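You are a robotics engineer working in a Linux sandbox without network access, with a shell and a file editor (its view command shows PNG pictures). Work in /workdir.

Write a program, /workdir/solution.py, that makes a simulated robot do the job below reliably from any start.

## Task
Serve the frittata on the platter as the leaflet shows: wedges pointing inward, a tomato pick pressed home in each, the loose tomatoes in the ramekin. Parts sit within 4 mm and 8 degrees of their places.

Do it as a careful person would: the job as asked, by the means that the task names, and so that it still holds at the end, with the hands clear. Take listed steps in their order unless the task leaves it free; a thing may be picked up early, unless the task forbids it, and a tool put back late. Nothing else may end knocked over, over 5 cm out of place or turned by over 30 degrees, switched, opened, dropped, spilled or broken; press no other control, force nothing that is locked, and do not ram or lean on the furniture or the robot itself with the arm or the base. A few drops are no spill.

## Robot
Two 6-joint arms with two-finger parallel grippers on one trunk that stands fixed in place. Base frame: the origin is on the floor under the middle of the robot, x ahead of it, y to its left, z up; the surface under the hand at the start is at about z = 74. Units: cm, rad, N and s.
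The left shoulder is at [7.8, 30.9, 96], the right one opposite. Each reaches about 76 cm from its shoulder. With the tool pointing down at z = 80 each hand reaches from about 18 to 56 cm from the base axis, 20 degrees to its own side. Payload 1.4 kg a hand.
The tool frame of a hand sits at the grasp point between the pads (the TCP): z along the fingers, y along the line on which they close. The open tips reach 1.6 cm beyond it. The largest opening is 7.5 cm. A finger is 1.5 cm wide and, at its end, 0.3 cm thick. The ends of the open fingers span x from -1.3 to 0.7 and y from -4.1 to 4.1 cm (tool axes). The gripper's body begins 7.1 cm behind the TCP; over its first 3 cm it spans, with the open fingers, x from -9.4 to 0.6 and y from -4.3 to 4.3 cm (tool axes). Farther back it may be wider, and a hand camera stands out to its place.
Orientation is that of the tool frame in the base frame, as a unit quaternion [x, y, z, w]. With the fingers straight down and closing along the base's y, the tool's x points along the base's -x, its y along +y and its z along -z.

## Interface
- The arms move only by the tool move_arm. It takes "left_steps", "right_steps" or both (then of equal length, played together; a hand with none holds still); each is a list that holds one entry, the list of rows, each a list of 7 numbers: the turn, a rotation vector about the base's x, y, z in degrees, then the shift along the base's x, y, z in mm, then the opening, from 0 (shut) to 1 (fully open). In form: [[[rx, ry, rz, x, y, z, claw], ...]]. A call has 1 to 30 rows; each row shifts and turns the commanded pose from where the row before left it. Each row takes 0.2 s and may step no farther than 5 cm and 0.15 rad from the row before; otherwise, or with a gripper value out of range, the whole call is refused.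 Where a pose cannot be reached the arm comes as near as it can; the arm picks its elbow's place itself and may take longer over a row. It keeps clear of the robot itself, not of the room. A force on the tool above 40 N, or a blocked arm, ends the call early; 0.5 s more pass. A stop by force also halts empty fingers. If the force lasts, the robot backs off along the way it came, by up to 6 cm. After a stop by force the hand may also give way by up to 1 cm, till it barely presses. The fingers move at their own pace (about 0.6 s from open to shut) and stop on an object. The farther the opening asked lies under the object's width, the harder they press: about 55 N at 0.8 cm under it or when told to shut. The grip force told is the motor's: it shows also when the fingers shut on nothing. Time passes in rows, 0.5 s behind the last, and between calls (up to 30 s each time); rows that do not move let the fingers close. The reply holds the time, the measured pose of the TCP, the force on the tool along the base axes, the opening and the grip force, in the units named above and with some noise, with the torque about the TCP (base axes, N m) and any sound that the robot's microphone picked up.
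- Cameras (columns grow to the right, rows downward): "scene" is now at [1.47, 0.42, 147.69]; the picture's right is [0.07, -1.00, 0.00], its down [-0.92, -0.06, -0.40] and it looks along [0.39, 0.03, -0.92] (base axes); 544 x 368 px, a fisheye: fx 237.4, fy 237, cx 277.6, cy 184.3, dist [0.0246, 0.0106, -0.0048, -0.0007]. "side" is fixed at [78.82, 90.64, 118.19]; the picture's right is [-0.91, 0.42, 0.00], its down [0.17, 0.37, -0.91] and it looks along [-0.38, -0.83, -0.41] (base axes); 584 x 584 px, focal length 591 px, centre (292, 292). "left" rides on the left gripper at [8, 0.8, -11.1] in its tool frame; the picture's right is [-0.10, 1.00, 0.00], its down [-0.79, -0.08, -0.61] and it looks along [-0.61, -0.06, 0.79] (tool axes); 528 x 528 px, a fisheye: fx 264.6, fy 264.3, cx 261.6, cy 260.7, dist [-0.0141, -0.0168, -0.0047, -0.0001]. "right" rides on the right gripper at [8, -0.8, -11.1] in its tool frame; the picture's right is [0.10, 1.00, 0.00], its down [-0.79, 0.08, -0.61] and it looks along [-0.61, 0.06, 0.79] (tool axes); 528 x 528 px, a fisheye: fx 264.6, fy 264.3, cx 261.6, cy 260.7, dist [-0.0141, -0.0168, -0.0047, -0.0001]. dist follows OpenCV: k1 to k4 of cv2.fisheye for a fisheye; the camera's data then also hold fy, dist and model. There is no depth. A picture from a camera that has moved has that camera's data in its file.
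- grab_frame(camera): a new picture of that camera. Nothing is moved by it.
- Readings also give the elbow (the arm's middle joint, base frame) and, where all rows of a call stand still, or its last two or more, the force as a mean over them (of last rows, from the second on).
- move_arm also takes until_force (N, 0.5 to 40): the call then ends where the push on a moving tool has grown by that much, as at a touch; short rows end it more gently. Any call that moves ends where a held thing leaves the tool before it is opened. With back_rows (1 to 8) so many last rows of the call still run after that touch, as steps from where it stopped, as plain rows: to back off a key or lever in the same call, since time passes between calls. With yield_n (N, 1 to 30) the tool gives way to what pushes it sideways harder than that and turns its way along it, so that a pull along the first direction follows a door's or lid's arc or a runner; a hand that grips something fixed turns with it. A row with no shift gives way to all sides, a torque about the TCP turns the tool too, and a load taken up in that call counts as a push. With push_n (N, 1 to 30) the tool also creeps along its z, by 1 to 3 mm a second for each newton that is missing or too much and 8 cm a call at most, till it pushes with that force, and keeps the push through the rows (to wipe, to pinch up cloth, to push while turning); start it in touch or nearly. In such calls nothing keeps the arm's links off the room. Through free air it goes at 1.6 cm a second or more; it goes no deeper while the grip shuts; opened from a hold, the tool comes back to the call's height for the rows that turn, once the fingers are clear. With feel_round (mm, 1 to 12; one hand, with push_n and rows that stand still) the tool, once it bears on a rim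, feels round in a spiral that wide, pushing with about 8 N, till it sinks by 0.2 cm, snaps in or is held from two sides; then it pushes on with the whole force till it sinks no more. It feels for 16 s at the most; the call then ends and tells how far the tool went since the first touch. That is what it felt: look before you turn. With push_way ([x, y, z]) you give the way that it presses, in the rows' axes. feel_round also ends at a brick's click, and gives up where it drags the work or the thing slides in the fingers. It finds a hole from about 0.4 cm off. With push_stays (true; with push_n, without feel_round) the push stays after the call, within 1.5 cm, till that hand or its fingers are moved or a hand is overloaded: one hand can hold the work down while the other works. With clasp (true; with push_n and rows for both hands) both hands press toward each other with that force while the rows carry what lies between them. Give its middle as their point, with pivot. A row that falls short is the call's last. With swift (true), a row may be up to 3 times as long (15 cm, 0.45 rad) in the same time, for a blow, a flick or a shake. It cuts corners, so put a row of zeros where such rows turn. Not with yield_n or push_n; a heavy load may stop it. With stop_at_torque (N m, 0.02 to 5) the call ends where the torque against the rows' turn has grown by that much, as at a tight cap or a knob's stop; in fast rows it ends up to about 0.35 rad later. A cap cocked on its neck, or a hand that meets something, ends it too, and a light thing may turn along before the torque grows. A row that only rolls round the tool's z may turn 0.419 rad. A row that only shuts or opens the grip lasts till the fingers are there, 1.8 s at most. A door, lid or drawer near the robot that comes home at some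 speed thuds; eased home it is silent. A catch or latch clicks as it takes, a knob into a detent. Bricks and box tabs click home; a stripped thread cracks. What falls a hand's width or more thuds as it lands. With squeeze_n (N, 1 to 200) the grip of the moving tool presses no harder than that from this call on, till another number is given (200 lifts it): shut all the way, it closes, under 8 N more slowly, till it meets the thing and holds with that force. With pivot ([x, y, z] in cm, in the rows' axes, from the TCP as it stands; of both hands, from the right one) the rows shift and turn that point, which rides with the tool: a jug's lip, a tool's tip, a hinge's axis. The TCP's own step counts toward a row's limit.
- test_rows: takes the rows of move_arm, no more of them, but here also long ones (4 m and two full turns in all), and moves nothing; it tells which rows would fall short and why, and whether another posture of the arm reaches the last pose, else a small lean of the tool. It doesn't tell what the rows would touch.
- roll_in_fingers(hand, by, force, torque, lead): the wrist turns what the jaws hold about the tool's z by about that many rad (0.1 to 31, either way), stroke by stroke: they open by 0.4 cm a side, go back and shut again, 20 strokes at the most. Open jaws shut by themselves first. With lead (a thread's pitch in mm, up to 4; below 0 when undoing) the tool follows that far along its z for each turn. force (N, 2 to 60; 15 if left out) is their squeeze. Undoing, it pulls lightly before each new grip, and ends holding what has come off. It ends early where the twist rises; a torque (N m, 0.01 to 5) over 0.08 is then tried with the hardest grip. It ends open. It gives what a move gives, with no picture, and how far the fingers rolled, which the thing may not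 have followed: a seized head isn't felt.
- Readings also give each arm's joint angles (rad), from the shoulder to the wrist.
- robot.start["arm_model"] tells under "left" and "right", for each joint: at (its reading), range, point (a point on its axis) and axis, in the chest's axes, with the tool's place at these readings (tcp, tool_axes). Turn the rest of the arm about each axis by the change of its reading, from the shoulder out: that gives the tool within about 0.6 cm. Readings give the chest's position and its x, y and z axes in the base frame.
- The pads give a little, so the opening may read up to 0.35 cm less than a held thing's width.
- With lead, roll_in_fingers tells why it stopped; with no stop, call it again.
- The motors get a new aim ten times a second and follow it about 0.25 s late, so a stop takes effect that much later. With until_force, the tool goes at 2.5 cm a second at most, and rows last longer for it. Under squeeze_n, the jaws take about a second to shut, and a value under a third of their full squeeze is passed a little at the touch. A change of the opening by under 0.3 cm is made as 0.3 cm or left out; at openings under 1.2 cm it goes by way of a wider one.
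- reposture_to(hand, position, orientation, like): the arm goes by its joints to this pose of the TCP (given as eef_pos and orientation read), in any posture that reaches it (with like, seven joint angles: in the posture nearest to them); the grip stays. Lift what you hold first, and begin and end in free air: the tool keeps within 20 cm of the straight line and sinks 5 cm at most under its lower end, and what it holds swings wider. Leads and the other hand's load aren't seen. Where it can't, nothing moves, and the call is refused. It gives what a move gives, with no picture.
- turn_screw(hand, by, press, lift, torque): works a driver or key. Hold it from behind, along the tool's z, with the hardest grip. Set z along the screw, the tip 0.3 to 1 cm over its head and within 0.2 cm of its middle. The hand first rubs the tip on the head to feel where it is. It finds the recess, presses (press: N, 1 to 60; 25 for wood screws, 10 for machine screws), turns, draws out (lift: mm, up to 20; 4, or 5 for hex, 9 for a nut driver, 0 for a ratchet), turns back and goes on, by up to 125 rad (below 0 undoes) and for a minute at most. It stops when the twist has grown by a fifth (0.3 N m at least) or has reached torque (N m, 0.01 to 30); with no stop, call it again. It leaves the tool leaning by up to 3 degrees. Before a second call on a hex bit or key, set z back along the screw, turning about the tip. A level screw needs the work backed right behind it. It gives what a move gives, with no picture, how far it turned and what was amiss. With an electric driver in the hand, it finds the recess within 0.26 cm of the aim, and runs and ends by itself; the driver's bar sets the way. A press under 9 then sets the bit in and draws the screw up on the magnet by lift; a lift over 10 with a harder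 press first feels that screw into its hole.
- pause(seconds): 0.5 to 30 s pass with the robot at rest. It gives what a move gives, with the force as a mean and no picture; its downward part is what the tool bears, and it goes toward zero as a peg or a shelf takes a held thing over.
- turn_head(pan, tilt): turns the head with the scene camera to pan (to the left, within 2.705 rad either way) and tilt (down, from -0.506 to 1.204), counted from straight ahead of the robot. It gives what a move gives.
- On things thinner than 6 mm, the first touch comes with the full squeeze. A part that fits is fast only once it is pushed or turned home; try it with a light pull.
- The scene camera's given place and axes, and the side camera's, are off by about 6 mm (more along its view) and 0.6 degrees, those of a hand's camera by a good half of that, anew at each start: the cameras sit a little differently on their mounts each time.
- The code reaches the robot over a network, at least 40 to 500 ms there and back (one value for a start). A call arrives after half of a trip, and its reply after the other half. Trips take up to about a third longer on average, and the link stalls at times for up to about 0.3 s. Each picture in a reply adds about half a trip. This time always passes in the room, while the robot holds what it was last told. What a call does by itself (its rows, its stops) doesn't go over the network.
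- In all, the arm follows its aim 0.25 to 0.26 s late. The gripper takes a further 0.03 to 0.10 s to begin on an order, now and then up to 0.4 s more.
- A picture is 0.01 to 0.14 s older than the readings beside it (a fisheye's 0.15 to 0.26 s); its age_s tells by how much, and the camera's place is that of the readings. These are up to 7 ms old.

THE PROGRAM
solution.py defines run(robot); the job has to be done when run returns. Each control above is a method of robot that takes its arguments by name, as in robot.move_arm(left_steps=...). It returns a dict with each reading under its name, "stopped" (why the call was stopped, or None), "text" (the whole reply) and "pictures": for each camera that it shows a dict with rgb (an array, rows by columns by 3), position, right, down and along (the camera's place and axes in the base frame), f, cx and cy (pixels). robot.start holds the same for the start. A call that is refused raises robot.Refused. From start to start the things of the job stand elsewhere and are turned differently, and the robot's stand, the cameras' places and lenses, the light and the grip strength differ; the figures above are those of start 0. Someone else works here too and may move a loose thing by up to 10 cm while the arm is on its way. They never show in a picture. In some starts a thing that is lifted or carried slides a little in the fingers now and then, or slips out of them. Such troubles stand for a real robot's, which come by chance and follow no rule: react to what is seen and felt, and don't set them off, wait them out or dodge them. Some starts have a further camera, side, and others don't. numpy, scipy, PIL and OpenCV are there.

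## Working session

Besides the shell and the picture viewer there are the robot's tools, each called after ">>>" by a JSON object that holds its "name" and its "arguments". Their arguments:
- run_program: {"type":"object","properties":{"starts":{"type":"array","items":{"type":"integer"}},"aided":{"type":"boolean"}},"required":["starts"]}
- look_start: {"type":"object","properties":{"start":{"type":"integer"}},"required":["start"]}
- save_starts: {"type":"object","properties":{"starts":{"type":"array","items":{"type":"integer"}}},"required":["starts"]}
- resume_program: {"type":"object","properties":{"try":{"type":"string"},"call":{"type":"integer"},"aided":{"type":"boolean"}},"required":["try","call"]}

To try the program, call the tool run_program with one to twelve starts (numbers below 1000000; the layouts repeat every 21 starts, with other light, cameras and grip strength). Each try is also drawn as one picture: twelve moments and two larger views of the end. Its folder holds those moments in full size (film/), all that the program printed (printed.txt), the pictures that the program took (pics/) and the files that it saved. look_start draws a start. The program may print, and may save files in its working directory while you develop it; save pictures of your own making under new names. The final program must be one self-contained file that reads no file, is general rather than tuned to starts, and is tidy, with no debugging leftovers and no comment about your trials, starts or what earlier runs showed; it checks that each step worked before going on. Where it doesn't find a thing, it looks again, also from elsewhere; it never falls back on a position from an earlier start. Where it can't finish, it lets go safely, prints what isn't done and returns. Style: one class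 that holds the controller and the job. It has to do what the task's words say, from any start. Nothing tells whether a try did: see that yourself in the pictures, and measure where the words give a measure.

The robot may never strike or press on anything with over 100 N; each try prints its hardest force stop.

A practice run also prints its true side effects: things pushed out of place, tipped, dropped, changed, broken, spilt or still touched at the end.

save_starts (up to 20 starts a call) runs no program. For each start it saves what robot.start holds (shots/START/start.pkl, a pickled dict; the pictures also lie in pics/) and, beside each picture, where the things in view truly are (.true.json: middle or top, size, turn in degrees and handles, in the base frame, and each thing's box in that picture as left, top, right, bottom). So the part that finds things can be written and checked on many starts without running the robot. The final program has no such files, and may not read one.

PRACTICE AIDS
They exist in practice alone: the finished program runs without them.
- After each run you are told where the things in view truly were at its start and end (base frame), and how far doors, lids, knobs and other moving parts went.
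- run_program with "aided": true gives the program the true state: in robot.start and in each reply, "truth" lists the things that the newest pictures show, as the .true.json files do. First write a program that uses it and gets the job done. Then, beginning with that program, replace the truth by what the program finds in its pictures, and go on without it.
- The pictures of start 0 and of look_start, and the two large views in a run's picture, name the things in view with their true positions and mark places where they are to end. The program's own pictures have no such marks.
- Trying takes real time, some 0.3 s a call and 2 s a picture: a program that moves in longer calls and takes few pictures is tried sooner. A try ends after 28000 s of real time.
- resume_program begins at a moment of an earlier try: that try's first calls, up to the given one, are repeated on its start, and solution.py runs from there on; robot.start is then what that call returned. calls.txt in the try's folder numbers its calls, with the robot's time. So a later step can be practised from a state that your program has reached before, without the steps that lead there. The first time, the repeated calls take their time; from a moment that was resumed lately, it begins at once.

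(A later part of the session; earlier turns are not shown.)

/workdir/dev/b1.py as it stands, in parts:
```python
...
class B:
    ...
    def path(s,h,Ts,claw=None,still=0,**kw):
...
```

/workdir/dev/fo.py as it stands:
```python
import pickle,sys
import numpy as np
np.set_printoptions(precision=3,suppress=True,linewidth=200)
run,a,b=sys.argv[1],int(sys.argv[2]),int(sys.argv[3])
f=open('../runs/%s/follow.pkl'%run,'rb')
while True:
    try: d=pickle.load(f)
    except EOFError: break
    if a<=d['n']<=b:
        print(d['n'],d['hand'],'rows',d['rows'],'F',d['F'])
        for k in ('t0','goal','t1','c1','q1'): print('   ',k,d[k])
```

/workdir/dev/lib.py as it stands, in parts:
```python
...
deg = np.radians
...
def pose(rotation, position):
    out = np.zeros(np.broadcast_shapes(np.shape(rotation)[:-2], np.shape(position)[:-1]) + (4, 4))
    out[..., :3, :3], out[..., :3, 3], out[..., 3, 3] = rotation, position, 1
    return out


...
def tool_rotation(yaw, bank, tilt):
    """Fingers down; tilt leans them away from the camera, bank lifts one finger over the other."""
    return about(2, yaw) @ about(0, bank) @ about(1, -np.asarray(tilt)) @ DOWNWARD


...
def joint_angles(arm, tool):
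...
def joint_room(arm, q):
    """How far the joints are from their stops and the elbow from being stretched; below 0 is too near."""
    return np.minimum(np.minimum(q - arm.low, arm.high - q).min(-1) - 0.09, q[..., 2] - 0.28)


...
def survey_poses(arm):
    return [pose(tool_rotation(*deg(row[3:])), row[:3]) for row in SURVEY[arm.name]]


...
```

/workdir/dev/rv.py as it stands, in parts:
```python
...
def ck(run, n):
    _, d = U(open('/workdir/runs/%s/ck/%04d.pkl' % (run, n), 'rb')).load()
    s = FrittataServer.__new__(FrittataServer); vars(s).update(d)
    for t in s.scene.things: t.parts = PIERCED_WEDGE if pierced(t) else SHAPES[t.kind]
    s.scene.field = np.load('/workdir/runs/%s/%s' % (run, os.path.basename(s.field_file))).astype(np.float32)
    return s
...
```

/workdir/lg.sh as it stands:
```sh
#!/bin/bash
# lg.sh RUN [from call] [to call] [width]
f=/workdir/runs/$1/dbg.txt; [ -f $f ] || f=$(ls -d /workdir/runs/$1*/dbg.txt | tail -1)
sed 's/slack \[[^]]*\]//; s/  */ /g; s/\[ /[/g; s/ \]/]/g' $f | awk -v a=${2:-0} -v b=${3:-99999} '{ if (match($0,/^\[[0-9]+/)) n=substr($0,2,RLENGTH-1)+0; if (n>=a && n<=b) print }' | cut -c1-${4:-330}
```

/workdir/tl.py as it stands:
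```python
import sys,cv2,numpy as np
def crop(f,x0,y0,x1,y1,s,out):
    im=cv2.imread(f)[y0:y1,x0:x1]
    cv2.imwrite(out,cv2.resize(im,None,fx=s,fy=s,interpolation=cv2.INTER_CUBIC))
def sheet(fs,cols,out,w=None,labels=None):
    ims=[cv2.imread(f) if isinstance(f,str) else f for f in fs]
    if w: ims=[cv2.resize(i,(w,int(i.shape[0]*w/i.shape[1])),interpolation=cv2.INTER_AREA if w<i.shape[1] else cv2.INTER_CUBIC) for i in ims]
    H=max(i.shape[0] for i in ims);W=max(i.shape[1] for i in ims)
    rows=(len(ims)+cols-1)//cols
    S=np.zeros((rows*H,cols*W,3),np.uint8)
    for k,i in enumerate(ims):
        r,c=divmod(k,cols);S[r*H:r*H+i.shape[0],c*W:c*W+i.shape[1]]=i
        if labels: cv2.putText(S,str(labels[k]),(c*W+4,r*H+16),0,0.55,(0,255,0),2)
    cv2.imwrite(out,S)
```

View /workdir/v/a.png

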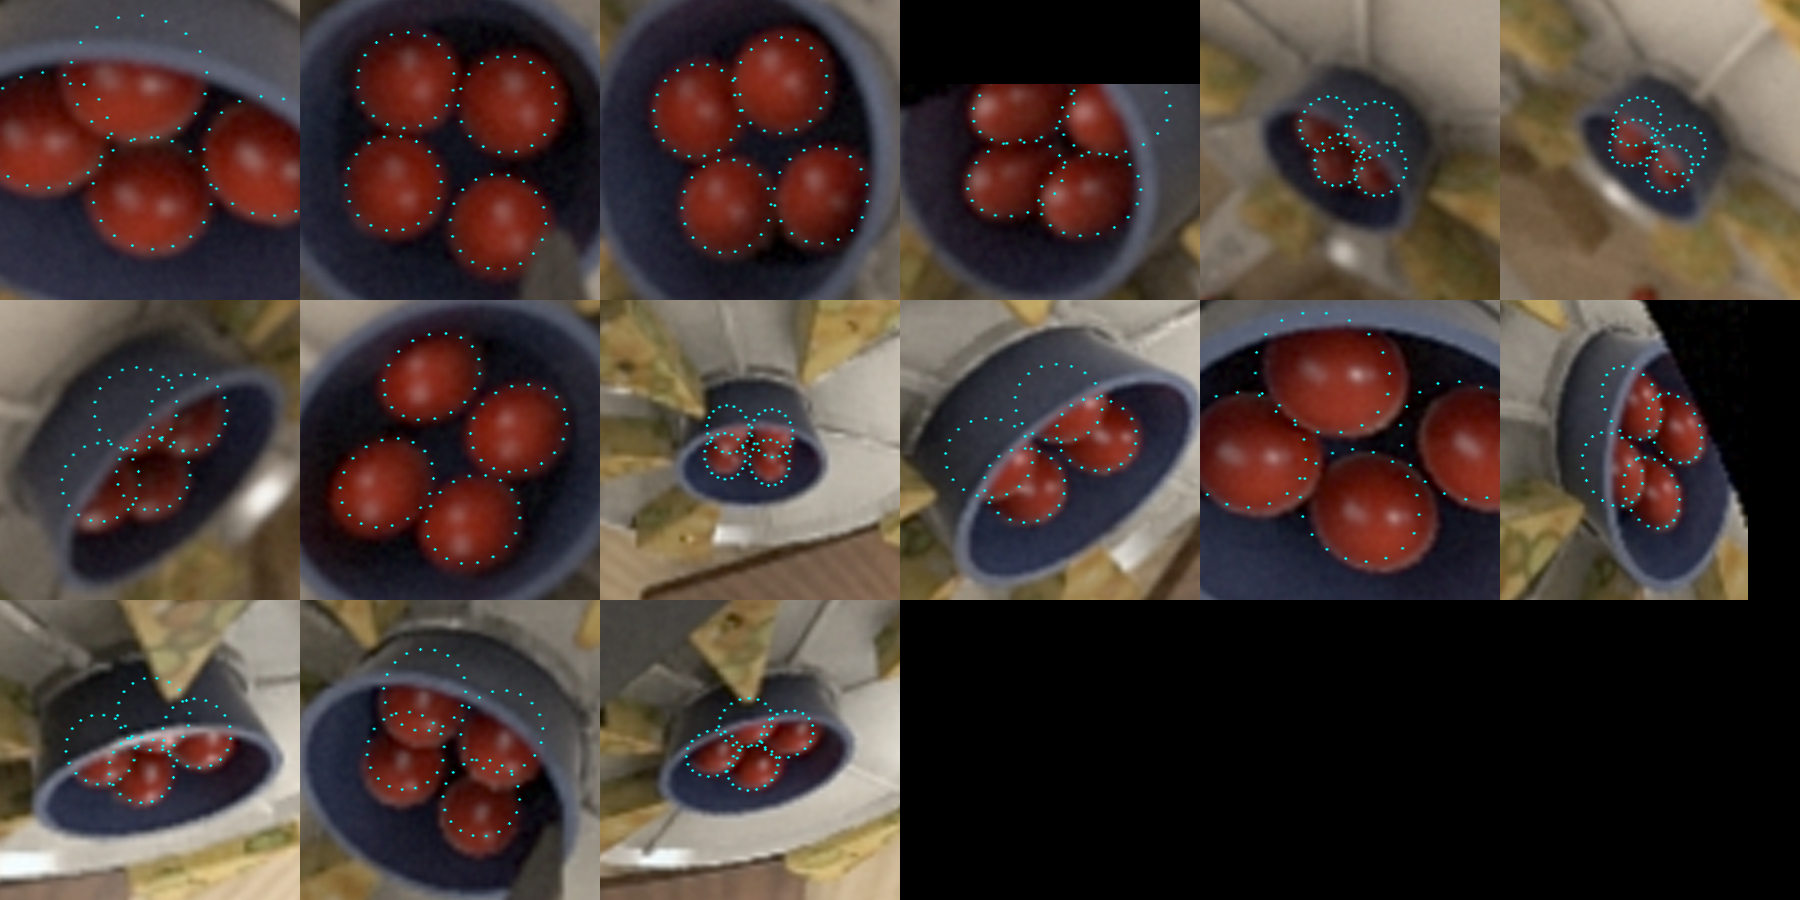

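```bash
cd /workdir; ./lg.sh 050_start5 1065 1103 250 | grep -v "PARK"; echo; ./lg.sh 050_start12 160 200 250| grep -v "PARK"
```

```text
[1065 2767s] obs l | pick [29.22 -17.66 75.19] -177.3 d[-2.03 1.89 4.23 0.22 0.34 -0.] m0.90/60 true [29.4, -17.5, 75.2] 180.0/95
[1065 2767s] STEP 42 {'ramekin': 1, 'tomato': 0, 'wedge': 6, 'pick': 0} 4 real 3002
[1065 2767s] TAKE right pick [29.22 -17.66 75.19] gap 4.0 cost 0.1 ybt [90. 0. 7.] at [-0. 0. 0.] 
[1069 2782s] obs r | pick [29.24 -17.21 75.19] -176.3 d[-0.49 2.37 0.92 0.02 0.45 -0.] m0.95/60 true [29.4, -17.5, 75.2] 180.0/95
[1070 2785s] settle r 1 [-0.14 0.11 -0.11]
[1071 2788s] settle r 1 [0.01 0.05 0.]
[1072 2788s] fingers 2.34 (2.35, 1.5)
[1073 2788s] obs r | pick [29.35 -17.19 75.19] -177.6 d[0.89 1.38 -1.02 0.11 0.01 0.] m0.94/49 true [29.5, -17.6, 75.2] 179.0/95
[1074 2792s] line lack [0.11 0.04 0.03] [1.1, 0.9, -0.1]
[1074 2792s] PIVOT
[1079 2807s] SIGHT [0.11 0.05 0.87] b104->104 y-0.00 at [44.07 -6.15 90.15] tilt 94 true [44.0, -6.4, 90.0] 136.0/93 hs [0.96 0.43 0.43 0.24 0.37 0.02]
[1084 2822s] fingers 0.00 21 (2.15, 20.1)
[1086 2822s] SIGHT [0.13 0.06 0.86] b104->47 y-0.03 at [44.04 -6.11 90.18] tilt 37 true [44.1, -6.3, 90.0] 145.0/38 hs [1.36 -0.08 -0.14 -0.07 0.56 0.02]
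[1088 2833s] PIERCE
[1088 2833s] release [42.24 11.79 79.26] 174.2 gap 4.0 cost 0.5
[1090 2837s] obs r | wedge [42.29 10.77 76.1] 90.0 d[-0.01 0.01 0.28 0.05 0.33 -0.] m0.70/84 true [42.4, 10.5, 76.1] 90.0/0 | HELD [0.13 0.06 0.86] at [42.44 11.54 85.02] d[0. 0. 0. 0. 0. 0.] m0.47/49 b47 true [42.4, 11.5, 85.0] -159.0/1
[1091 2840s] line lack [-0.56 -1.32 -2.87] [-3.6, -3.0, 4.1]
[1092 2840s] obs r | wedge [42.32 11.4 76.1] 89.8 d[-0.03 0.01 -0.14 0.03 0.63 -0.] m0.60/92 true [42.6, 11.0, 77.2] 91.0/14 | HELD [0.13 0.06 0.86] at [43.08 13.49 85.08] d[0. 0. 0. 0. 0. 0.] m0.49/49 b47 true [43.1, 13.4, 85.0] -159.0/5
[1093 2844s] line lack [-0.85 -1.65 -3.42] [-1.8, -0.9, 4.8]
[1094 2846s] line lack [-0.68 -1.84 -3.16] [-5.5, -3.1, 9.2]
[1095 2849s] line lack [-0.69 -2.02 -3.12] [-1.7, -0.6, 9.6]
[1096 2852s] line lack [-0.76 -2.35 -3.11] [2.7, 1.7, 8.4]
[1096 2852s] settle r 4 [-0.96 -2.82 -3.14]
[1097 2856s] line lack [-1.29 -3.55 -4.51] [3.2, 6.2, 9.9]
[1098 2859s] line lack [0.49 0.32 1.04] [-1.5, 1.0, 2.1]
[1099 2862s] line lack [-0.66 -2.51 -2.74] [-4.0, 0.3, 7.4]
[1100 2862s] obs r | wedge [42.32 11.4 76.1] 89.8 d[0. 0. 0. 0. 0. 0.] m0.30/100 true [43.1, 11.4, 78.1] 95.0/30 | HELD [0.13 0.06 0.86] at [43.24 15.1 84.74] d[0. 0. 0. 0. 0. 0.] m0.49/49 b47 true [43.2, 15.2, 84.9] -151.0/9
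[1100 2862s] PRINT trying again: the wedge is not where it was
[1100 2862s] STEP 43 {'ramekin': 1, 'tomato': 0, 'wedge': 5, 'pick': 0} 4 real 3098
[1100 2862s] RECOVER
[1100 2862s] LAY_ASIDE
[1100 2862s] SET_DOWN
[1100 2862s] release [35. -40. 77.85] -27.7 gap 4.0 cost 12.0

[161 456s] obs r | ramekin [42.68 -2.13 74.8] 7.4 d[0. 0. 0. 0. 0. 0.] m0.71/48 true [42.6, -2.1, 76.5] -16.0/0 | HELD [-0.03 -0.01 1.14] at [44.46 -2.11 78.38] d[-0. -0. -0. 0. 0.02 -0.] m1.00/22 b15 true [44.4, -2.1, 78.4] -114.0/16
[162 459s] settle r 1 [0.01 -0.13 -0.1]
[164 465s] settle r 1 [-0.06 -0.04 -0.09]
[165 466s] fingers 3.54 (3.54, 0.0)
[167 469s] obs r | ramekin [42.68 -2.13 74.8] 7.4 d[0. 0. 0. 0. 0. 0.] m0.82/67 true [42.6, -2.1, 76.5] -16.0/0 | tomato [44.55 -2.27 76.39] -33.5 d[-0. 0. -0. 0.12 -0.07 0.] m1.00/36 true [44.5, -2.2, 76.4] -113.0/16
[167 469s] STEP 6 {'ramekin': 1, 'tomato': 0, 'wedge': 0, 'pick': 0} 0 real 565
[167 469s] TAKE right tomato [48.56 -24.54 75.21] gap 3.1 cost 1.4 ybt [-20. 0. 46.] at [0. 0. -0.] 
[171 480s] INSPECT tomato d [-0. -0. 0. -0.06 -0. -0.03] m1.00/72 local [6.8 -22.21 1.19] 93 platter [42.74 -2.04 74.] -2.7 elev [86, 58]
[171 480s] STEP 7 {'ramekin': 1, 'tomato': 1, 'wedge': 0, 'pick': 0} 0 real 577
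[171 480s] TAKE right tomato [48.5 -24.54 75.19] gap 3.1 cost 1.2 ybt [-20. 0. 46.] at [0. 0. -0.] I
[173 488s] obs r | tomato [48.5 -24.54 75.19] 0.0 d[0. 0. 0. 0. 0. 0.] m1.00/36 true [48.6, -24.4, 75.2] 100.0/95
[174 491s] settle r 1 [-0.06 -0.11 -0.08]
 TEXT 176 stopped in row 8 (right hand): the force on the tool passed its limit at 40 N (the readings are from after the stop); the commanded pose is now the measured one
[176 496s] PRINT trying again: stopped in row 8 (right hand): the force on the tool passed its limit at 40 N (the readings are from after the stop); the commanded pose is now the measured one
[176 496s] STEP 8 {'ramekin': 1, 'tomato': 1, 'wedge': 0, 'pick': 0} 0 real 589
[176 496s] RECOVER
[177 499s] TAKE right tomato [30.17 -25.05 75.21] gap 3.9 cost 0.0 ybt [90. 0. 15.] at [0. -0. -0.] 
[179 508s] obs r | tomato [30.15 -25.05 75.19] -0.0 d[-0. -0. 0. -0.02 0. -0.02] m1.00/36 true [30.3, -25.1, 75.2] -41.0/0
[180 512s] settle r 1 [0.07 0.04 -0.04]
[183 520s] settle r 3 [-0.05 0.02 0.06]
[184 522s] fingers 2.25 (2.3, 3.2)
[185 522s] obs r | tomato [30.09 -25.07 75.19] -0.0 d[-0. 0. 0. -0.06 -0.02 -0.] m1.00/23 true [30.2, -25.1, 75.2] -41.0/0
[186 525s] SET_DOWN
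[186 525s] release [42.77 -0.38 76.88] 7.4 gap 3.0 cost 1.4
[188 529s] obs r | ramekin [42.68 -2.13 74.8] 7.4 d[0. 0. 0. 0. 0. 0.] m0.78/63 true [42.6, -2.1, 76.5] -16.0/0 | HELD [0.23 -0.03 0.98] at [42.37 -0.57 81.18] d[-0. -0. -0. 0.03 -0.01 0.02] m0.96/23 b15 true [42.3, -0.5, 81.2] -30.0/26
[188 529s] release [42.77 -0.38 77.28] 7.4 gap 3.5 cost 1.0
[190 533s] obs r | ramekin [42.68 -2.13 74.8] 7.4 d[0. 0. 0. 0. 0. 0.] m0.54/48 true [42.6, -2.1, 76.5] -16.0/0 | HELD [0.25 -0.06 0.99] at [42.75 -0.29 79.05] d[-0. -0. -0. 0.02 -0.03 0.01] m0.91/23 b15 true [42.6, -0.3, 79.1] -30.0/27
[192 539s] settle r 2 [0.25 0.05 0.16]
[193 542s] settle r 0 [0.02 0.05 -0.04]
[194 543s] fingers 3.50 (3.5, 0.1)
[196 546s] obs r | ramekin [42.68 -2.13 74.8] 7.4 d[0. 0. 0. 0. 0. 0.] m0.77/64 true [42.6, -2.1, 76.5] -16.0/0 | tomato [42.44 -0.29 76.39] 7.4 d[-0. -0. -0. -0.33 0.08 0.] m0.94/36 true [42.4, -0.3, 76.4] -29.0/26
[196 546s] STEP 9 {'ramekin': 1, 'tomato': 1, 'wedge': 0, 'pick': 0} 0 real 630
[196 546s] TAKE right tomato [55.25 -49.26 75.19] gap 3.9 cost 0.1 ybt [-80. 0. 42.] at [-0. -0. -0.] 
[200 558s] INSPECT tomato d [0. -0. -0. 0.01 0.11 -0.] m1.00/72 local [14.7 -46.48 1.19] 93 platter [42.74 -2.04 74.] -2.7 elev [78, 49]
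[200 558s] STEP 10 {'ramekin': 1, 'tomato': 2, 'wedge': 0, 'pick': 0} 0 real 640
[200 558s] TAKE right tomato [55.26 -49.15 75.19] gap 3.9 cost 0.1 ybt [-80. 0. 42.] at [-0. -0. -0.] I
```

```bash
cd /workdir; ./lg.sh 050_start4 88 150 270 | grep -v "PARK"; echo; ./lg.sh 050_start19 190 268 270| grep -v "PARK"
```

```text
[88 238s] obs r | platter [42.57 -6.85 74.] 0.9 d[0.03 0. 0.49 0.54 0.38 0.] m1.00/93 true [42.5, -7.7, 74.8] -90.0/0
[88 238s] STEP 2 {'ramekin': 0, 'tomato': 0, 'wedge': 0, 'pick': 0} 0 real 380
[88 238s] TAKE right ramekin [72.14 -39.05 73.99] gap 2.6 cost 1.6 ybt [-75. 31. 30.] at [-3.67 -0.99 2.2] 
[92 248s] INSPECT ramekin d [0.19 0.14 0. 0.21 -0.03 0.01] m0.73/168 local [29.29 -32.67 0.06] 29 platter [42.57 -6.85 74.] 0.9 elev [61, 40]
[92 248s] STEP 3 {'ramekin': 0, 'tomato': 0, 'wedge': 0, 'pick': 0} 0 real 388
[92 248s] TAKE right ramekin [72.35 -39.08 74.] gap 2.6 cost 1.6 ybt [-75. 31. 30.] at [-3.67 -0.98 2.2] I
[95 257s] obs r | ramekin [72.35 -39.08 74.] 0.0 d[0. 0. 0. 0. 0. 0.] m0.86/84 true [71.7, -39.6, 75.7] -31.0/0
[97 263s] settle r 2 [0.02 0.05 0.22]
[101 273s] settle r 4 [-0.3 0.05 -0.09]
[102 274s] fingers 0.44 (0.48, 2.7)
[104 276s] fingers 0.00 21 (0.35, 23.8)
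[105 276s] obs r | ramekin [72.35 -39.08 74.] 0.0 d[0. 0. 0. 0. 0. 0.] m0.42/65 true [72.2, -39.5, 76.7] -29.0/19
[106 279s] SET_DOWN
[106 279s] release [42.57 -6.85 74.8] 90.9 gap 2.1 cost 0.8
[109 290s] obs r | platter [42.57 -6.85 74.] 0.9 d[0. 0. 0. 0. 0. 0.] m1.00/53 true [42.5, -7.7, 74.8] -90.0/0 | HELD [2. 2.1 4.21] at [42.35 -6.98 78.4] d[0. 0. 0. 0. 0. 0.] m0.33/63 b29 true [42.2, -7.2, 80.9] 62.0/17
[109 290s] release [42.57 -6.85 74.8] 90.9 gap 2.1 cost 0.1
[111 293s] obs r | platter [42.57 -6.85 74.] 0.9 d[0. 0. 0. 0. 0. 0.] m1.00/46 true [42.5, -7.7, 74.8] -90.0/0 | HELD [2. 2.1 4.21] at [42.59 -6.91 76.38] d[0. 0. 0. 0. 0. 0.] m0.32/63 b29 true [42.5, -7.2, 78.8] 62.0/18
[112 296s] settle r 1 [-0.02 0.02 -0.14]
[116 306s] settle r 3 [-0.3 -0.1 -0.35]
[117 307s] fingers 2.15 (2.16, 0.0)
[122 319s] INSPECT ramekin d [0. 0. 0. 0. 0. 0.] m0.34/168 local [0. -0. 0.8] -180 platter [42.57 -6.85 74.] 0.9 elev [87, 55]
[122 319s] PRINT trying again: the ramekin is not where it was
[122 319s] STEP 4 {'ramekin': 0, 'tomato': 0, 'wedge': 0, 'pick': 0} 0 real 444
[122 319s] RECOVER
[122 319s] SEEK
[128 332s] TAKE right ramekin [43.01 -5.87 75.19] gap 2.6 cost 1.5 ybt [-60. 15. 15.] at [-3.3 -1.64 2.4] 
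[130 336s] obs r | ramekin [42.76 -5.74 75.23] -0.0 d[2.01 -1.14 -0.01 -0.25 0.13 0.05] m0.82/79 true [42.6, -6.8, 77.0] 64.0/8
[131 339s] settle r 1 [0.06 0.05 0.02]
[132 342s] settle r 1 [-0.05 -0.07 -0.18]
[133 343s] fingers 0.37 (0.44, 7.2)
[135 345s] fingers 0.00 21 (0.4, 23.8)
[136 345s] obs r | ramekin [43.21 -5.5 75.31] 0.1 d[-5.1 -0.32 0.05 0.44 0.24 0.08] m0.79/61 true [43.1, -6.4, 77.1] 68.0/3
[137 348s] SET_DOWN
[137 348s] release [42.57 -6.85 74.8] 0.9 gap 2.2 cost 0.0
[139 350s] obs r | platter [42.57 -6.85 74.] 0.9 d[0. 0. 0. 0. 0. 0.] m1.00/74 true [42.5, -7.7, 74.8] -90.0/0 | HELD [0.81 3.37 4.26] at [42.14 -6.78 75.9] d[0.17 -0.03 -0.18 0.01 -0.04 0.01] m0.72/61 b17 true [42.1, -7.6, 77.7] 69.0/2
[141 356s] settle r 2 [-0.01 0.02 0.]
[142 358s] settle r 0 [-0.03 0.04 0.]
[143 360s] fingers 2.20 (2.2, 0.1)
[148 370s] INSPECT ramekin d [-0.1 -0. 0. 0.2 -0.06 -0.01] m0.86/168 local [0.12 0.06 0.79] -30 platter [42.66 -6.97 74.] 0.5 elev [86, 54]
[148 370s] STEP 5 {'ramekin': 0, 'tomato': 0, 'wedge': 0, 'pick': 0} 0 real 490
[148 370s] TAKE right tomato [37.55 -29.78 75.18] gap 3.9 cost 0.0 ybt [-30. 0. 15.] at [0. 0. -0.] 
[150 374s] obs r | tomato [37.55 -29.77 75.19] -0.0 d[-0. 0. 0. -0.01 0.01 0.01] m1.00/36 true [37.2, -30.3, 75.2] -44.0/0

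[190 582s] TAKE right ramekin [78.46 -20.33 73.97] gap 2.6 cost 2.3 ybt [60. -31. 42.] at [-3.29 1.9 2.21] 
[194 595s] INSPECT ramekin d [0.1 0.14 -0. -0.08 -0.09 0.03] m0.78/168 local [32.65 -29.42 0.01] 26 platter [43.69 6.56 74.] 4.2 elev [36, 35]
[194 595s] STEP 6 {'ramekin': 0, 'tomato': 0, 'wedge': 0, 'pick': 0} 0 real 737
[194 595s] TAKE right ramekin [78.38 -20.42 74.] gap 2.6 cost 2.4 ybt [60. -31. 42.] at [-3.29 1.9 2.2] I
[197 604s] obs r | ramekin [78.38 -20.42 74.] 0.0 d[0. 0. 0. 0. 0. 0.] m0.89/84 true [78.4, -20.6, 75.7] 88.0/0
[198 608s] settle r 1 [0. 0.1 0.27]
[201 617s] settle r 3 [-0.09 0. -0.]
[202 618s] fingers 0.44 (0.53, 5.7)
[204 621s] fingers 0.00 21 (0.43, 23.0)
[205 621s] obs r | ramekin [78.38 -20.42 74.] 0.0 d[0. 0. 0. 0. 0. 0.] m0.31/67 true [78.2, -21.0, 76.7] 82.0/17
[206 625s] SET_DOWN
[206 625s] release [43.69 6.56 74.8] -15.8 gap 2.2 cost 0.7
[210 642s] obs r | platter [43.69 6.56 74.] 4.2 d[0. 0. 0. 0. 0. 0.] m0.64/61 true [43.8, 6.6, 74.8] -86.0/0 | HELD [2.61 -1.96 3.77] at [43.28 5.77 78.27] d[0. 0. 0. 0. 0. 0.] m0.27/66 b42 true [43.3, 5.2, 80.7] 67.0/17
[210 642s] release [43.69 6.56 74.8] -15.8 gap 2.2 cost 0.1
[212 646s] obs r | platter [43.69 6.56 74.] 4.2 d[0. 0. 0. 0. 0. 0.] m0.78/50 true [43.8, 6.6, 74.8] -86.0/0 | HELD [2.61 -1.96 3.77] at [43.73 6.34 75.97] d[0. 0. 0. 0. 0. 0.] m0.29/66 b42 true [43.7, 5.8, 78.4] 67.0/17
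[214 652s] settle r 2 [0.13 -0.04 -0.01]
[217 661s] settle r 2 [-0.07 -0.07 -0.17]
[218 662s] fingers 2.23 (2.23, 0.0)
[223 676s] INSPECT ramekin d [-0.01 -0.07 -0. 0.29 -0.02 -0.01] m0.64/168 local [0.23 -0.49 0.79] 70 platter [43.72 7.02 74.] 3.8 elev [75, 54]
[223 676s] STEP 7 {'ramekin': 0, 'tomato': 0, 'wedge': 0, 'pick': 0} 0 real 802
[223 676s] TAKE right ramekin [43.98 6.54 74.79] gap 2.6 cost 1.5 ybt [-15. 15. 15.] at [0.06 -3.8 2.19] I
[226 688s] obs r | ramekin [43.98 6.54 74.79] -15.8 d[0. 0. 0. 0. 0. 0.] m0.51/72 true [44.0, 6.0, 76.9] 69.0/7
[227 692s] settle r 1 [0.07 0.02 -0.01]
[228 694s] settle r 1 [0. -0.07 -0.07]
[229 697s] fingers 0.36 (0.48, 7.9)
[231 699s] fingers 0.00 21 (0.46, 20.4)
[232 699s] obs r | ramekin [45.65 7.07 74.8] -15.8 d[0.06 -0.04 -0. 1.67 0.52 0.01] m0.48/56 true [44.3, 5.9, 77.3] 64.0/2
[233 703s] SET_DOWN
[233 703s] release [43.72 7.02 74.8] -16.2 gap 2.3 cost 0.1
[235 706s] obs r | platter [43.72 7.02 74.] 3.8 d[0. 0. 0. 0. 0. 0.] m1.00/109 true [43.8, 6.6, 74.8] -86.0/0 | HELD [-0.52 4.01 4.61] at [43.41 6.69 75.6] d[0. 0. 0. 0. 0. 0.] m0.51/57 b15 true [42.1, 5.5, 78.1] 64.0/1
[237 712s] settle r 2 [0.04 0.05 0.27]
[239 718s] settle r 1 [0.1 0.06 -0.06]
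[240 720s] fingers 2.26 (2.26, 0.0)
[246 737s] INSPECT ramekin d [-0.05 0.09 0. -0.87 -0.33 -0.] m0.49/165 local [-0.95 -0.45 0.8] 130 platter [43.76 7.19 74.] 3.9 elev [75, 55]
[246 737s] STEP 8 {'ramekin': 0, 'tomato': 0, 'wedge': 0, 'pick': 0} 0 real 852
[246 737s] TAKE right ramekin [42.85 6.69 74.8] gap 2.6 cost 3.0 ybt [75. -15. 15.] at [-3.8 -0.08 2.19] I
[248 742s] obs r | ramekin [42.73 6.71 74.8] -16.2 d[-0. -0.07 -0. -0.12 0.03 0.] m0.49/79 true [42.6, 6.0, 77.1] 64.0/10
[249 746s] settle r 1 [-0.05 -0.02 -0.1]
[251 752s] settle r 2 [-0.08 0.01 -0.06]
[252 753s] fingers 0.39 (0.48, 8.7)
[254 756s] fingers 0.00 21 (0.46, 22.6)
[255 756s] obs r | ramekin [42.73 6.71 74.8] -16.2 d[0. 0. 0. 0. 0. 0.] m0.38/50 true [42.6, 6.3, 77.6] 68.0/8
[256 760s] SET_DOWN
[256 760s] release [43.76 7.19 74.8] -16.1 gap 2.3 cost 0.1
[258 762s] obs r | platter [43.76 7.19 74.] 3.9 d[0. 0. 0. 0. 0. 0.] m1.00/79 true [43.8, 6.6, 74.8] -86.0/0 | HELD [0.36 -3.1 3.58] at [43.59 7.36 76.43] d[1.06 1.09 -0.71 -0.55 -0.25 -0.43] m0.78/58 b16 true [43.4, 6.6, 78.5] 69.0/7
[260 769s] settle r 2 [0.21 -0.02 0.26]
[261 772s] settle r 0 [-0.04 -0.08 0.01]
[262 773s] fingers 2.26 (2.26, 0.0)
[267 786s] INSPECT ramekin d [0. -0.01 0. 0.1 -0.13 -0.01] m0.91/150 local [0.11 -0.09 0.79] 10 platter [43.74 7.15 74.] 3.9 elev [76, 54]
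[267 786s] STEP 9 {'ramekin': 0, 'tomato': 0, 'wedge': 0, 'pick': 0} 0 real 890
[267 786s] TAKE right tomato [37. -14.04 75.19] gap 3.9 cost 0.0 ybt [100. 0. 15.] at [-0. -0. -0.] 
```

```bash
cd /workdir/dev; python fo.py 050_start12 171 176; cd ..; ls runs/050_start12/ov | sed -n '1,60p' | tr '\n' ' '; cat ov.py; python ov.py 050_start12 171 173
```

```text
171 right rows 16 F [0.4, -1.2, 0.5]
    t0 [ 0.099  0.699  1.272  1.114 -0.257 -1.365]
    goal [ 0.252  0.429  1.999  0.007 -0.419 -0.444]
    t1 [ 0.256  0.429  1.994  0.013 -0.423 -0.449]
    c1 [ 0.257  0.436  1.988 -0.008 -0.399 -0.42 ]
    q1 [ 0.258  0.434  1.986  0.005 -0.401 -0.423]
173 right rows 6 F [1.2, 0.6, -0.8]
    t0 [ 0.255  0.424  1.996  0.014 -0.421 -0.45 ]
    goal [ 0.252  0.525  2.016 -0.106 -0.419 -0.444]
    t1 [ 0.255  0.525  2.009 -0.097 -0.421 -0.448]
    c1 [ 0.244  0.533  2.006 -0.123 -0.399 -0.418]
    q1 [ 0.252  0.531  2.002 -0.104 -0.401 -0.422]
174 right rows 6 F [-2.9, 0.4, 3.3]
    t0 [ 0.255  0.525  2.009 -0.097 -0.421 -0.448]
    goal [ 0.252  0.582  2.019 -0.166 -0.419 -0.444]
    t1 [ 0.253  0.561  2.018 -0.19  -0.42  -0.443]
    c1 [ 0.243  0.59   2.012 -0.188 -0.398 -0.417]
    q1 [ 0.251  0.567  2.011 -0.197 -0.4   -0.417]
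175 right rows 6 F [-1.8, 0.1, 3.9]
    t0 [ 0.253  0.561  2.018 -0.19  -0.42  -0.443]
    goal [ 0.252  0.582  2.019 -0.166 -0.419 -0.444]
    t1 [ 0.257  0.598  2.019 -0.179 -0.423 -0.445]
    c1 [ 0.255  0.604  2.012 -0.186 -0.402 -0.42 ]
    q1 [ 0.255  0.604  2.012 -0.186 -0.402 -0.42 ]
176 right rows 6 F [-2.1, -0.2, 0.2]
    t0 [ 0.257  0.598  2.019 -0.179 -0.423 -0.445]
    goal [ 0.258  0.444  2.002 -0.007 -0.423 -0.446]
    t1 [ 0.258  0.445  2.003 -0.006 -0.426 -0.446]
    c1 [ 0.253  0.445  1.991 -0.014 -0.404 -0.421]
    q1 [ 0.255  0.452  1.996 -0.013 -0.405 -0.42 ]
0050_l.jpg 0059_l.jpg 0063_l.jpg 0069_l.jpg 0071_r.jpg 0075_r.jpg 0078_r.jpg 0084_r.jpg 0087_l.jpg 0092_l.jpg 0097_l.jpg 0104_l.jpg 0108_r.jpg 0126_r.jpg 0129_r.jpg 0136_r.jpg 0139_r.jpg 0141_r.jpg 0149_i0.jpg 0149_i1.jpg 0151_r.jpg 0156_r.jpg 0159_r.jpg 0161_r.jpg 0167_r.jpg 0171_i0.jpg 0171_i1.jpg 0173_r.jpg 0179_r.jpg 0185_r.jpg 0188_r.jpg 0190_r.jpg 0196_r.jpg 0200_i0.jpg 0200_i1.jpg 0202_r.jpg 0208_r.jpg 0211_r.jpg 0213_r.jpg 0219_r.jpg 0221_r.jpg 0225_r.jpg 0229_r.jpg 0231_r.jpg 0237_r.jpg 0239_l.jpg 0247_l.jpg 0251_l.jpg 0253_l.jpg 0261_i0.jpg 0261_i1.jpg 0265_i0.jpg 0265_i1.jpg 0267_l.jpg 0275_l.jpg 0279_l.jpg 0281_l.jpg 0289_i0.jpg 0289_i1.jpg 0292_l.jpg import sys,glob,cv2
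from tl import sheet
run=sorted(glob.glob('runs/%s*'%sys.argv[1]))[-1]; o=dict(x.split('=') for x in sys.argv[2:] if '=' in x); ns=[int(x) for x in sys.argv[2:] if '=' not in x]
fs=[f for n in ns for f in glob.glob(run+'/ov/%04d_*'%n)]; x0,y0,x1,y1=eval(o.get('c','(100,40,700,640)'))
sheet([cv2.imread(f)[y0:y1,x0:x1] for f in fs],int(o.get('n',3)),'v/a.png',w=int(o.get('w',500)),labels=[f.split('/')[-1][:-4] for f in fs])
```

View /workdir/v/a.png

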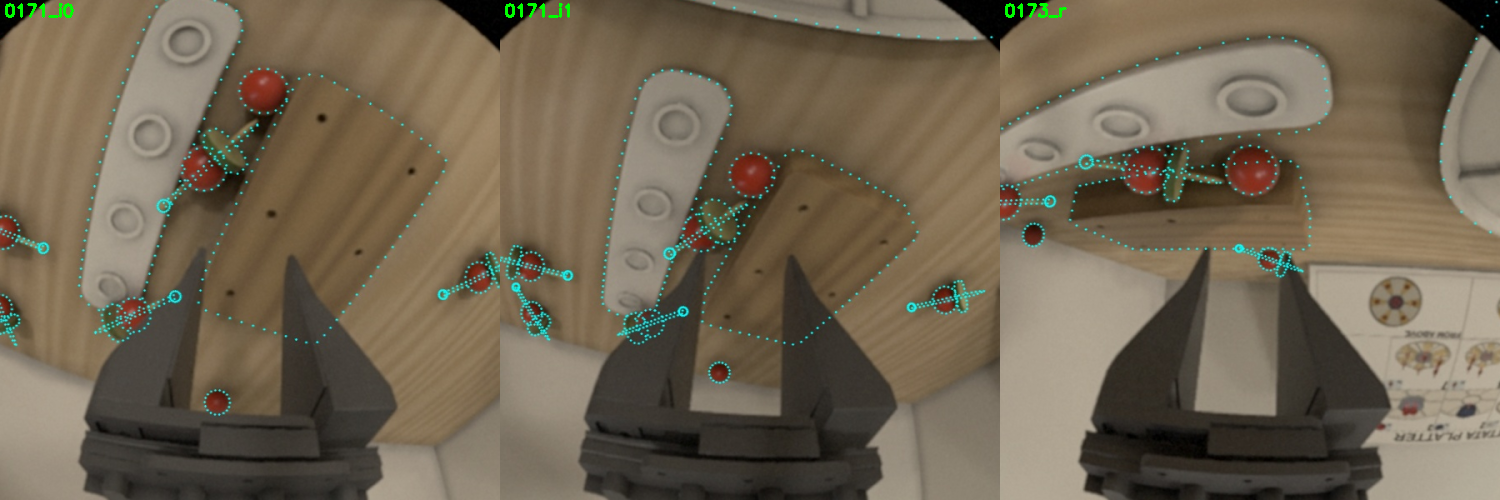

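```bash
cd /workdir/dev; cat > m3.py <<'E'
from rv import *
for r in sorted(glob.glob('../runs/05*_start*'))[:9]:
    s=ck(os.path.basename(r),48)
    print(r[8:],[ (a.name[0],np.array([joint_room(a,joint_angles(a,t)) for t in survey_poses(a)]).round(2), a.flaws[24:]) for a in s.arms[1:]])
    print(r[8:],[ (a.name[0],np.array([joint_room(a,joint_angles(a,t)) for t in survey_poses(a)]).round(2), a.flaws[24:]) for a in s.arms[:1]])
a=s.right
for row in [(59, -31, 89, 5, -5, 20),(56, -33, 89, 0, -5, 20),(55, -34, 88, -5, -5, 15),(56, -33, 88, 5, -5, 18)]:
    print(row,joint_angles(a,pose(tool_rotation(*deg(row[3:])), row[:3])))
E
python m3.py; cat sym.py | head -80
```

```text
050_start11 [('r', array([0.65, 0.53, 0.31, 0.51, 0.82, 0.31, 0.36, 0.68, 0.18, 0.41, 0.49]), array([ 0.53, -0.07, -0.31]))]
050_start11 [('l', array([0.49, 0.74, 0.32, 0.15, 0.53, 0.3 , 0.23, 0.49, 0.31, 0.45, 0.33]), array([ 0.01,  0.21, -0.23]))]
050_start12 [('r', array([0.66, 0.53, 0.33, 0.51, 0.82, 0.29, 0.33, 0.69, 0.18, 0.42, 0.5 ]), array([ 0.27,  0.19, -0.17]))]
050_start12 [('l', array([0.5 , 0.74, 0.32, 0.16, 0.55, 0.31, 0.24, 0.48, 0.3 , 0.46, 0.34]), array([ 0.25,  0.33, -0.25]))]
050_start14 [('r', array([0.66, 0.52, 0.32, 0.51, 0.83, 0.32, 0.37, 0.69, 0.19, 0.42, 0.5 ]), array([ 0.55,  0.02, -0.16]))]
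050_start14 [('l', array([0.49, 0.71, 0.33, 0.17, 0.59, 0.32, 0.23, 0.45, 0.28, 0.48, 0.36]), array([ 0.85, -0.1 , -0.43]))]
050_start19 [('r', array([0.64, 0.5 , 0.33, 0.51, 0.83, 0.38, 0.4 , 0.69, 0.2 , 0.43, 0.5 ]), array([ 1.13,  0.25, -0.38]))]
050_start19 [('l', array([0.49, 0.77, 0.3 , 0.14, 0.48, 0.29, 0.23, 0.51, 0.33, 0.43, 0.23]), array([-0.5 ,  0.77, -0.28]))]
050_start3 [('r', array([0.64, 0.52, 0.31, 0.51, 0.82, 0.35, 0.39, 0.68, 0.19, 0.41, 0.49]), array([ 0.83, -0.18, -0.37]))]
050_start3 [('l', array([0.49, 0.74, 0.31, 0.14, 0.48, 0.29, 0.21, 0.49, 0.32, 0.45, 0.34]), array([-0.48, -0.33, -0.02]))]
050_start4 [('r', array([ 0.71,  0.64,  0.3 ,  0.49,  0.62, -0.28, -0.28,  0.67,  0.1 ,  0.36,  0.48]), array([-2.53,  0.35, -0.04]))]
050_start4 [('l', array([0.49, 0.78, 0.3 , 0.13, 0.44, 0.28, 0.23, 0.53, 0.34, 0.42, 0.21]), array([-0.93,  0.63, -0.04]))]
050_start5 [('r', array([0.66, 0.53, 0.32, 0.51, 0.82, 0.3 , 0.34, 0.68, 0.18, 0.42, 0.5 ]), array([ 0.33,  0.09, -0.19]))]
050_start5 [('l', array([0.5 , 0.74, 0.33, 0.16, 0.56, 0.32, 0.24, 0.48, 0.3 , 0.46, 0.33]), array([ 0.38,  0.47, -0.31]))]
050_start6 [('r', array([0.65, 0.52, 0.32, 0.51, 0.83, 0.35, 0.39, 0.69, 0.19, 0.42, 0.5 ]), array([ 0.73, -0.13, -0.17]))]
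050_start6 [('l', array([0.49, 0.72, 0.31, 0.14, 0.5 , 0.29, 0.2 , 0.47, 0.31, 0.46, 0.36]), array([-0.15, -0.73, -0.18]))]
050_start7 [('r', array([0.67, 0.54, 0.33, 0.51, 0.8 , 0.24, 0.29, 0.69, 0.18, 0.42, 0.5 ]), array([-0.12,  0.34, -0.02]))]
050_start7 [('l', array([0.49, 0.75, 0.31, 0.14, 0.5 , 0.29, 0.22, 0.49, 0.32, 0.45, 0.31]), array([-0.32,  0.07, -0.17]))]
(59, -31, 89, 5, -5, 20) [ 0.    0.97  0.52  1.3  -0.05  0.11]
(56, -33, 89, 0, -5, 20) [-0.04  0.8   0.83  1.16 -0.07  0.07]
(55, -34, 88, -5, -5, 15) [-0.06  0.87  0.73  1.28 -0.09 -0.01]
(56, -33, 88, 5, -5, 18) [-0.04  0.83  0.8   1.18 -0.04  0.15]
from g4 import *
import lib
class Sym(FrittataServer):
    """perfect execution, no vision"""
    def __init__(s, n, verbose=0):
        arms, s.scene = world(n); s.arms = arms; s.left, s.right = arms; s.platter = s.scene.things[0]; s.lost = []; s.v = verbose; s.log = []
        s.troubled, s.checked, s.failures, s.searches = False, False, Counter(), Counter(dict.fromkeys(ORDER, 9))
        s.robot = Record(Refused=KeyError); s.reply = dict(text='snap', stopped=None); s.rows = s.calls = 0; s.turns = 0
        for t in s.scene.things: t.tries = 0; t.hole_seen = t.inspected = False
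        for a in arms:
            a.way = np.zeros(6); a.squeeze = 0; a.claw = 1; a.gap = 7.5; a.midlines = [0]; s.put(a, joint_angles(a, HOME[a.name])); a.command = a.reading
    def put(s, a, q):
        r = q
        for _ in range(4): r = r + q - true_angles(a, r, a.way)
        a.reading = a.command = r
    def say(s, *a):
        s.log.append(' '.join(map(str, a)))
        if s.v: print(*a, flush=True)
    def follow(s, arms, paths, touching=False, **k):
        for a, p in zip(arms, paths):
            p = np.array(p); s.calls += 1; s.rows += len(p) + 4
            if joint_room(a, p).min() < -0.1 : s.say('LIMIT', a.name, joint_room(a, p).min().round(2), sys._getframe(2).f_code.co_name)
            s.put(a, p[-1])
            if a.claw * FULL_GAP > 0 and not a.load: a.gap = a.claw * FULL_GAP
    def send(s, arms, commands, **k):
        for a, c in zip(arms, commands): a.reading = a.command = np.array(c)[-1]
        return True
    def relax(s, arms): pass
    def fingers(s, a, gap, squeeze=20):
        a.claw = gap / FULL_GAP; a.gap = gap or (a.gap if a.load else s.width); a.squeeze = 0 if gap else 5
    def close_on(s, a, width): a.gap = width; a.claw = width / FULL_GAP; a.squeeze = 4; return True
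    def take_up(s, g):
        s.width = g.width
        s.say('TAKE', g.arm.name[0], g.thing.kind, pos(g.thing.pose).round(), 'w %.1f cost %.1f' % (g.width, g.cost)); return super().take_up(g)
    def slide_platter(s, goal): s.width = .5; s.say('SLIDE', goal); super().slide_platter(goal)
    def look(s, arm): t = true_pose(arm); return Record(tool=t, eye=t @ arm.seat, arm=arm)
    def observe(s, arm, *a, **k):
        if arm.load: arm.load.pose = true_pose(arm) @ arm.held
    def refit(s, *a, **k): pass
    def pivot(s, arm): s.turns = 0; super().pivot(arm)
    def sight_pick(s, arm):
        if s.turns: arm.held = pose(about(1, deg(45) - tip_angle(arm.held)) @ rot(arm.held), pos(arm.held))
        s.turns += 1
    def inspect(s, arm, thing, *a): thing.shown = 99; thing.match = 1; super().inspect(arm, thing, *a)
    def press_home(s, arm): pass
    def seek(s, t): s.say('SEEK', t.kind, pos(t.pose).round()); s.scene.things.append(t); t.tries = 0; t.hole_seen = t.inspected = False; t.pose = pose(levelled(t), pos(t.pose)); t.pose = shifted(t.pose, (TABLE + 0.05 - apply(t.pose, corners(t))[:, 2].min()) * UP)
    def lay_aside(s, arm, user): t = arm.load; super().lay_aside(arm, user); s.say('ASIDE', t.kind, pos(t.pose).round(), t.pose[2, 2].round(2), true_pose(arm)[:3, 2].round(2))
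    def shove(s, arm, push): s.say('SHOVE', push.thing.kind, pos(push.thing.pose).round(1), pos(push.after).round(1), push.start[:3,2], '%.1f' % push.cost); super().shove(arm, push)
lib.hole_depth = lambda views, face, others: np.sign(face[0, 2] + face[1, 2] * .3)
if __name__ == '__main__':
    v = sys.argv[1] == 'v'
    for n in map(int, sys.argv[1 + v:]):
        t0 = time.time(); s = Sym(n, v); lib.print = lambda *a: s.say('PRINT', *a); k = 0
        while s.step() and k < 90: k += 1
        s.report()
        keep = [l for l in s.log if not l.startswith(('TAKE', 'ASIDE', 'SLIDE')) or (l.startswith('TAKE') and float(l.split()[-1]) > 6)]
        print(n, 'steps', k, 'asides', sum(l.startswith('ASIDE') for l in s.log), 'rows', s.rows, '%.0fs' % (time.time() - t0), dict(Counter(keep)), flush=True)
        pickle.dump(s.scene.things, open(f'/tmp/sym{n}.pkl', 'wb'))
```

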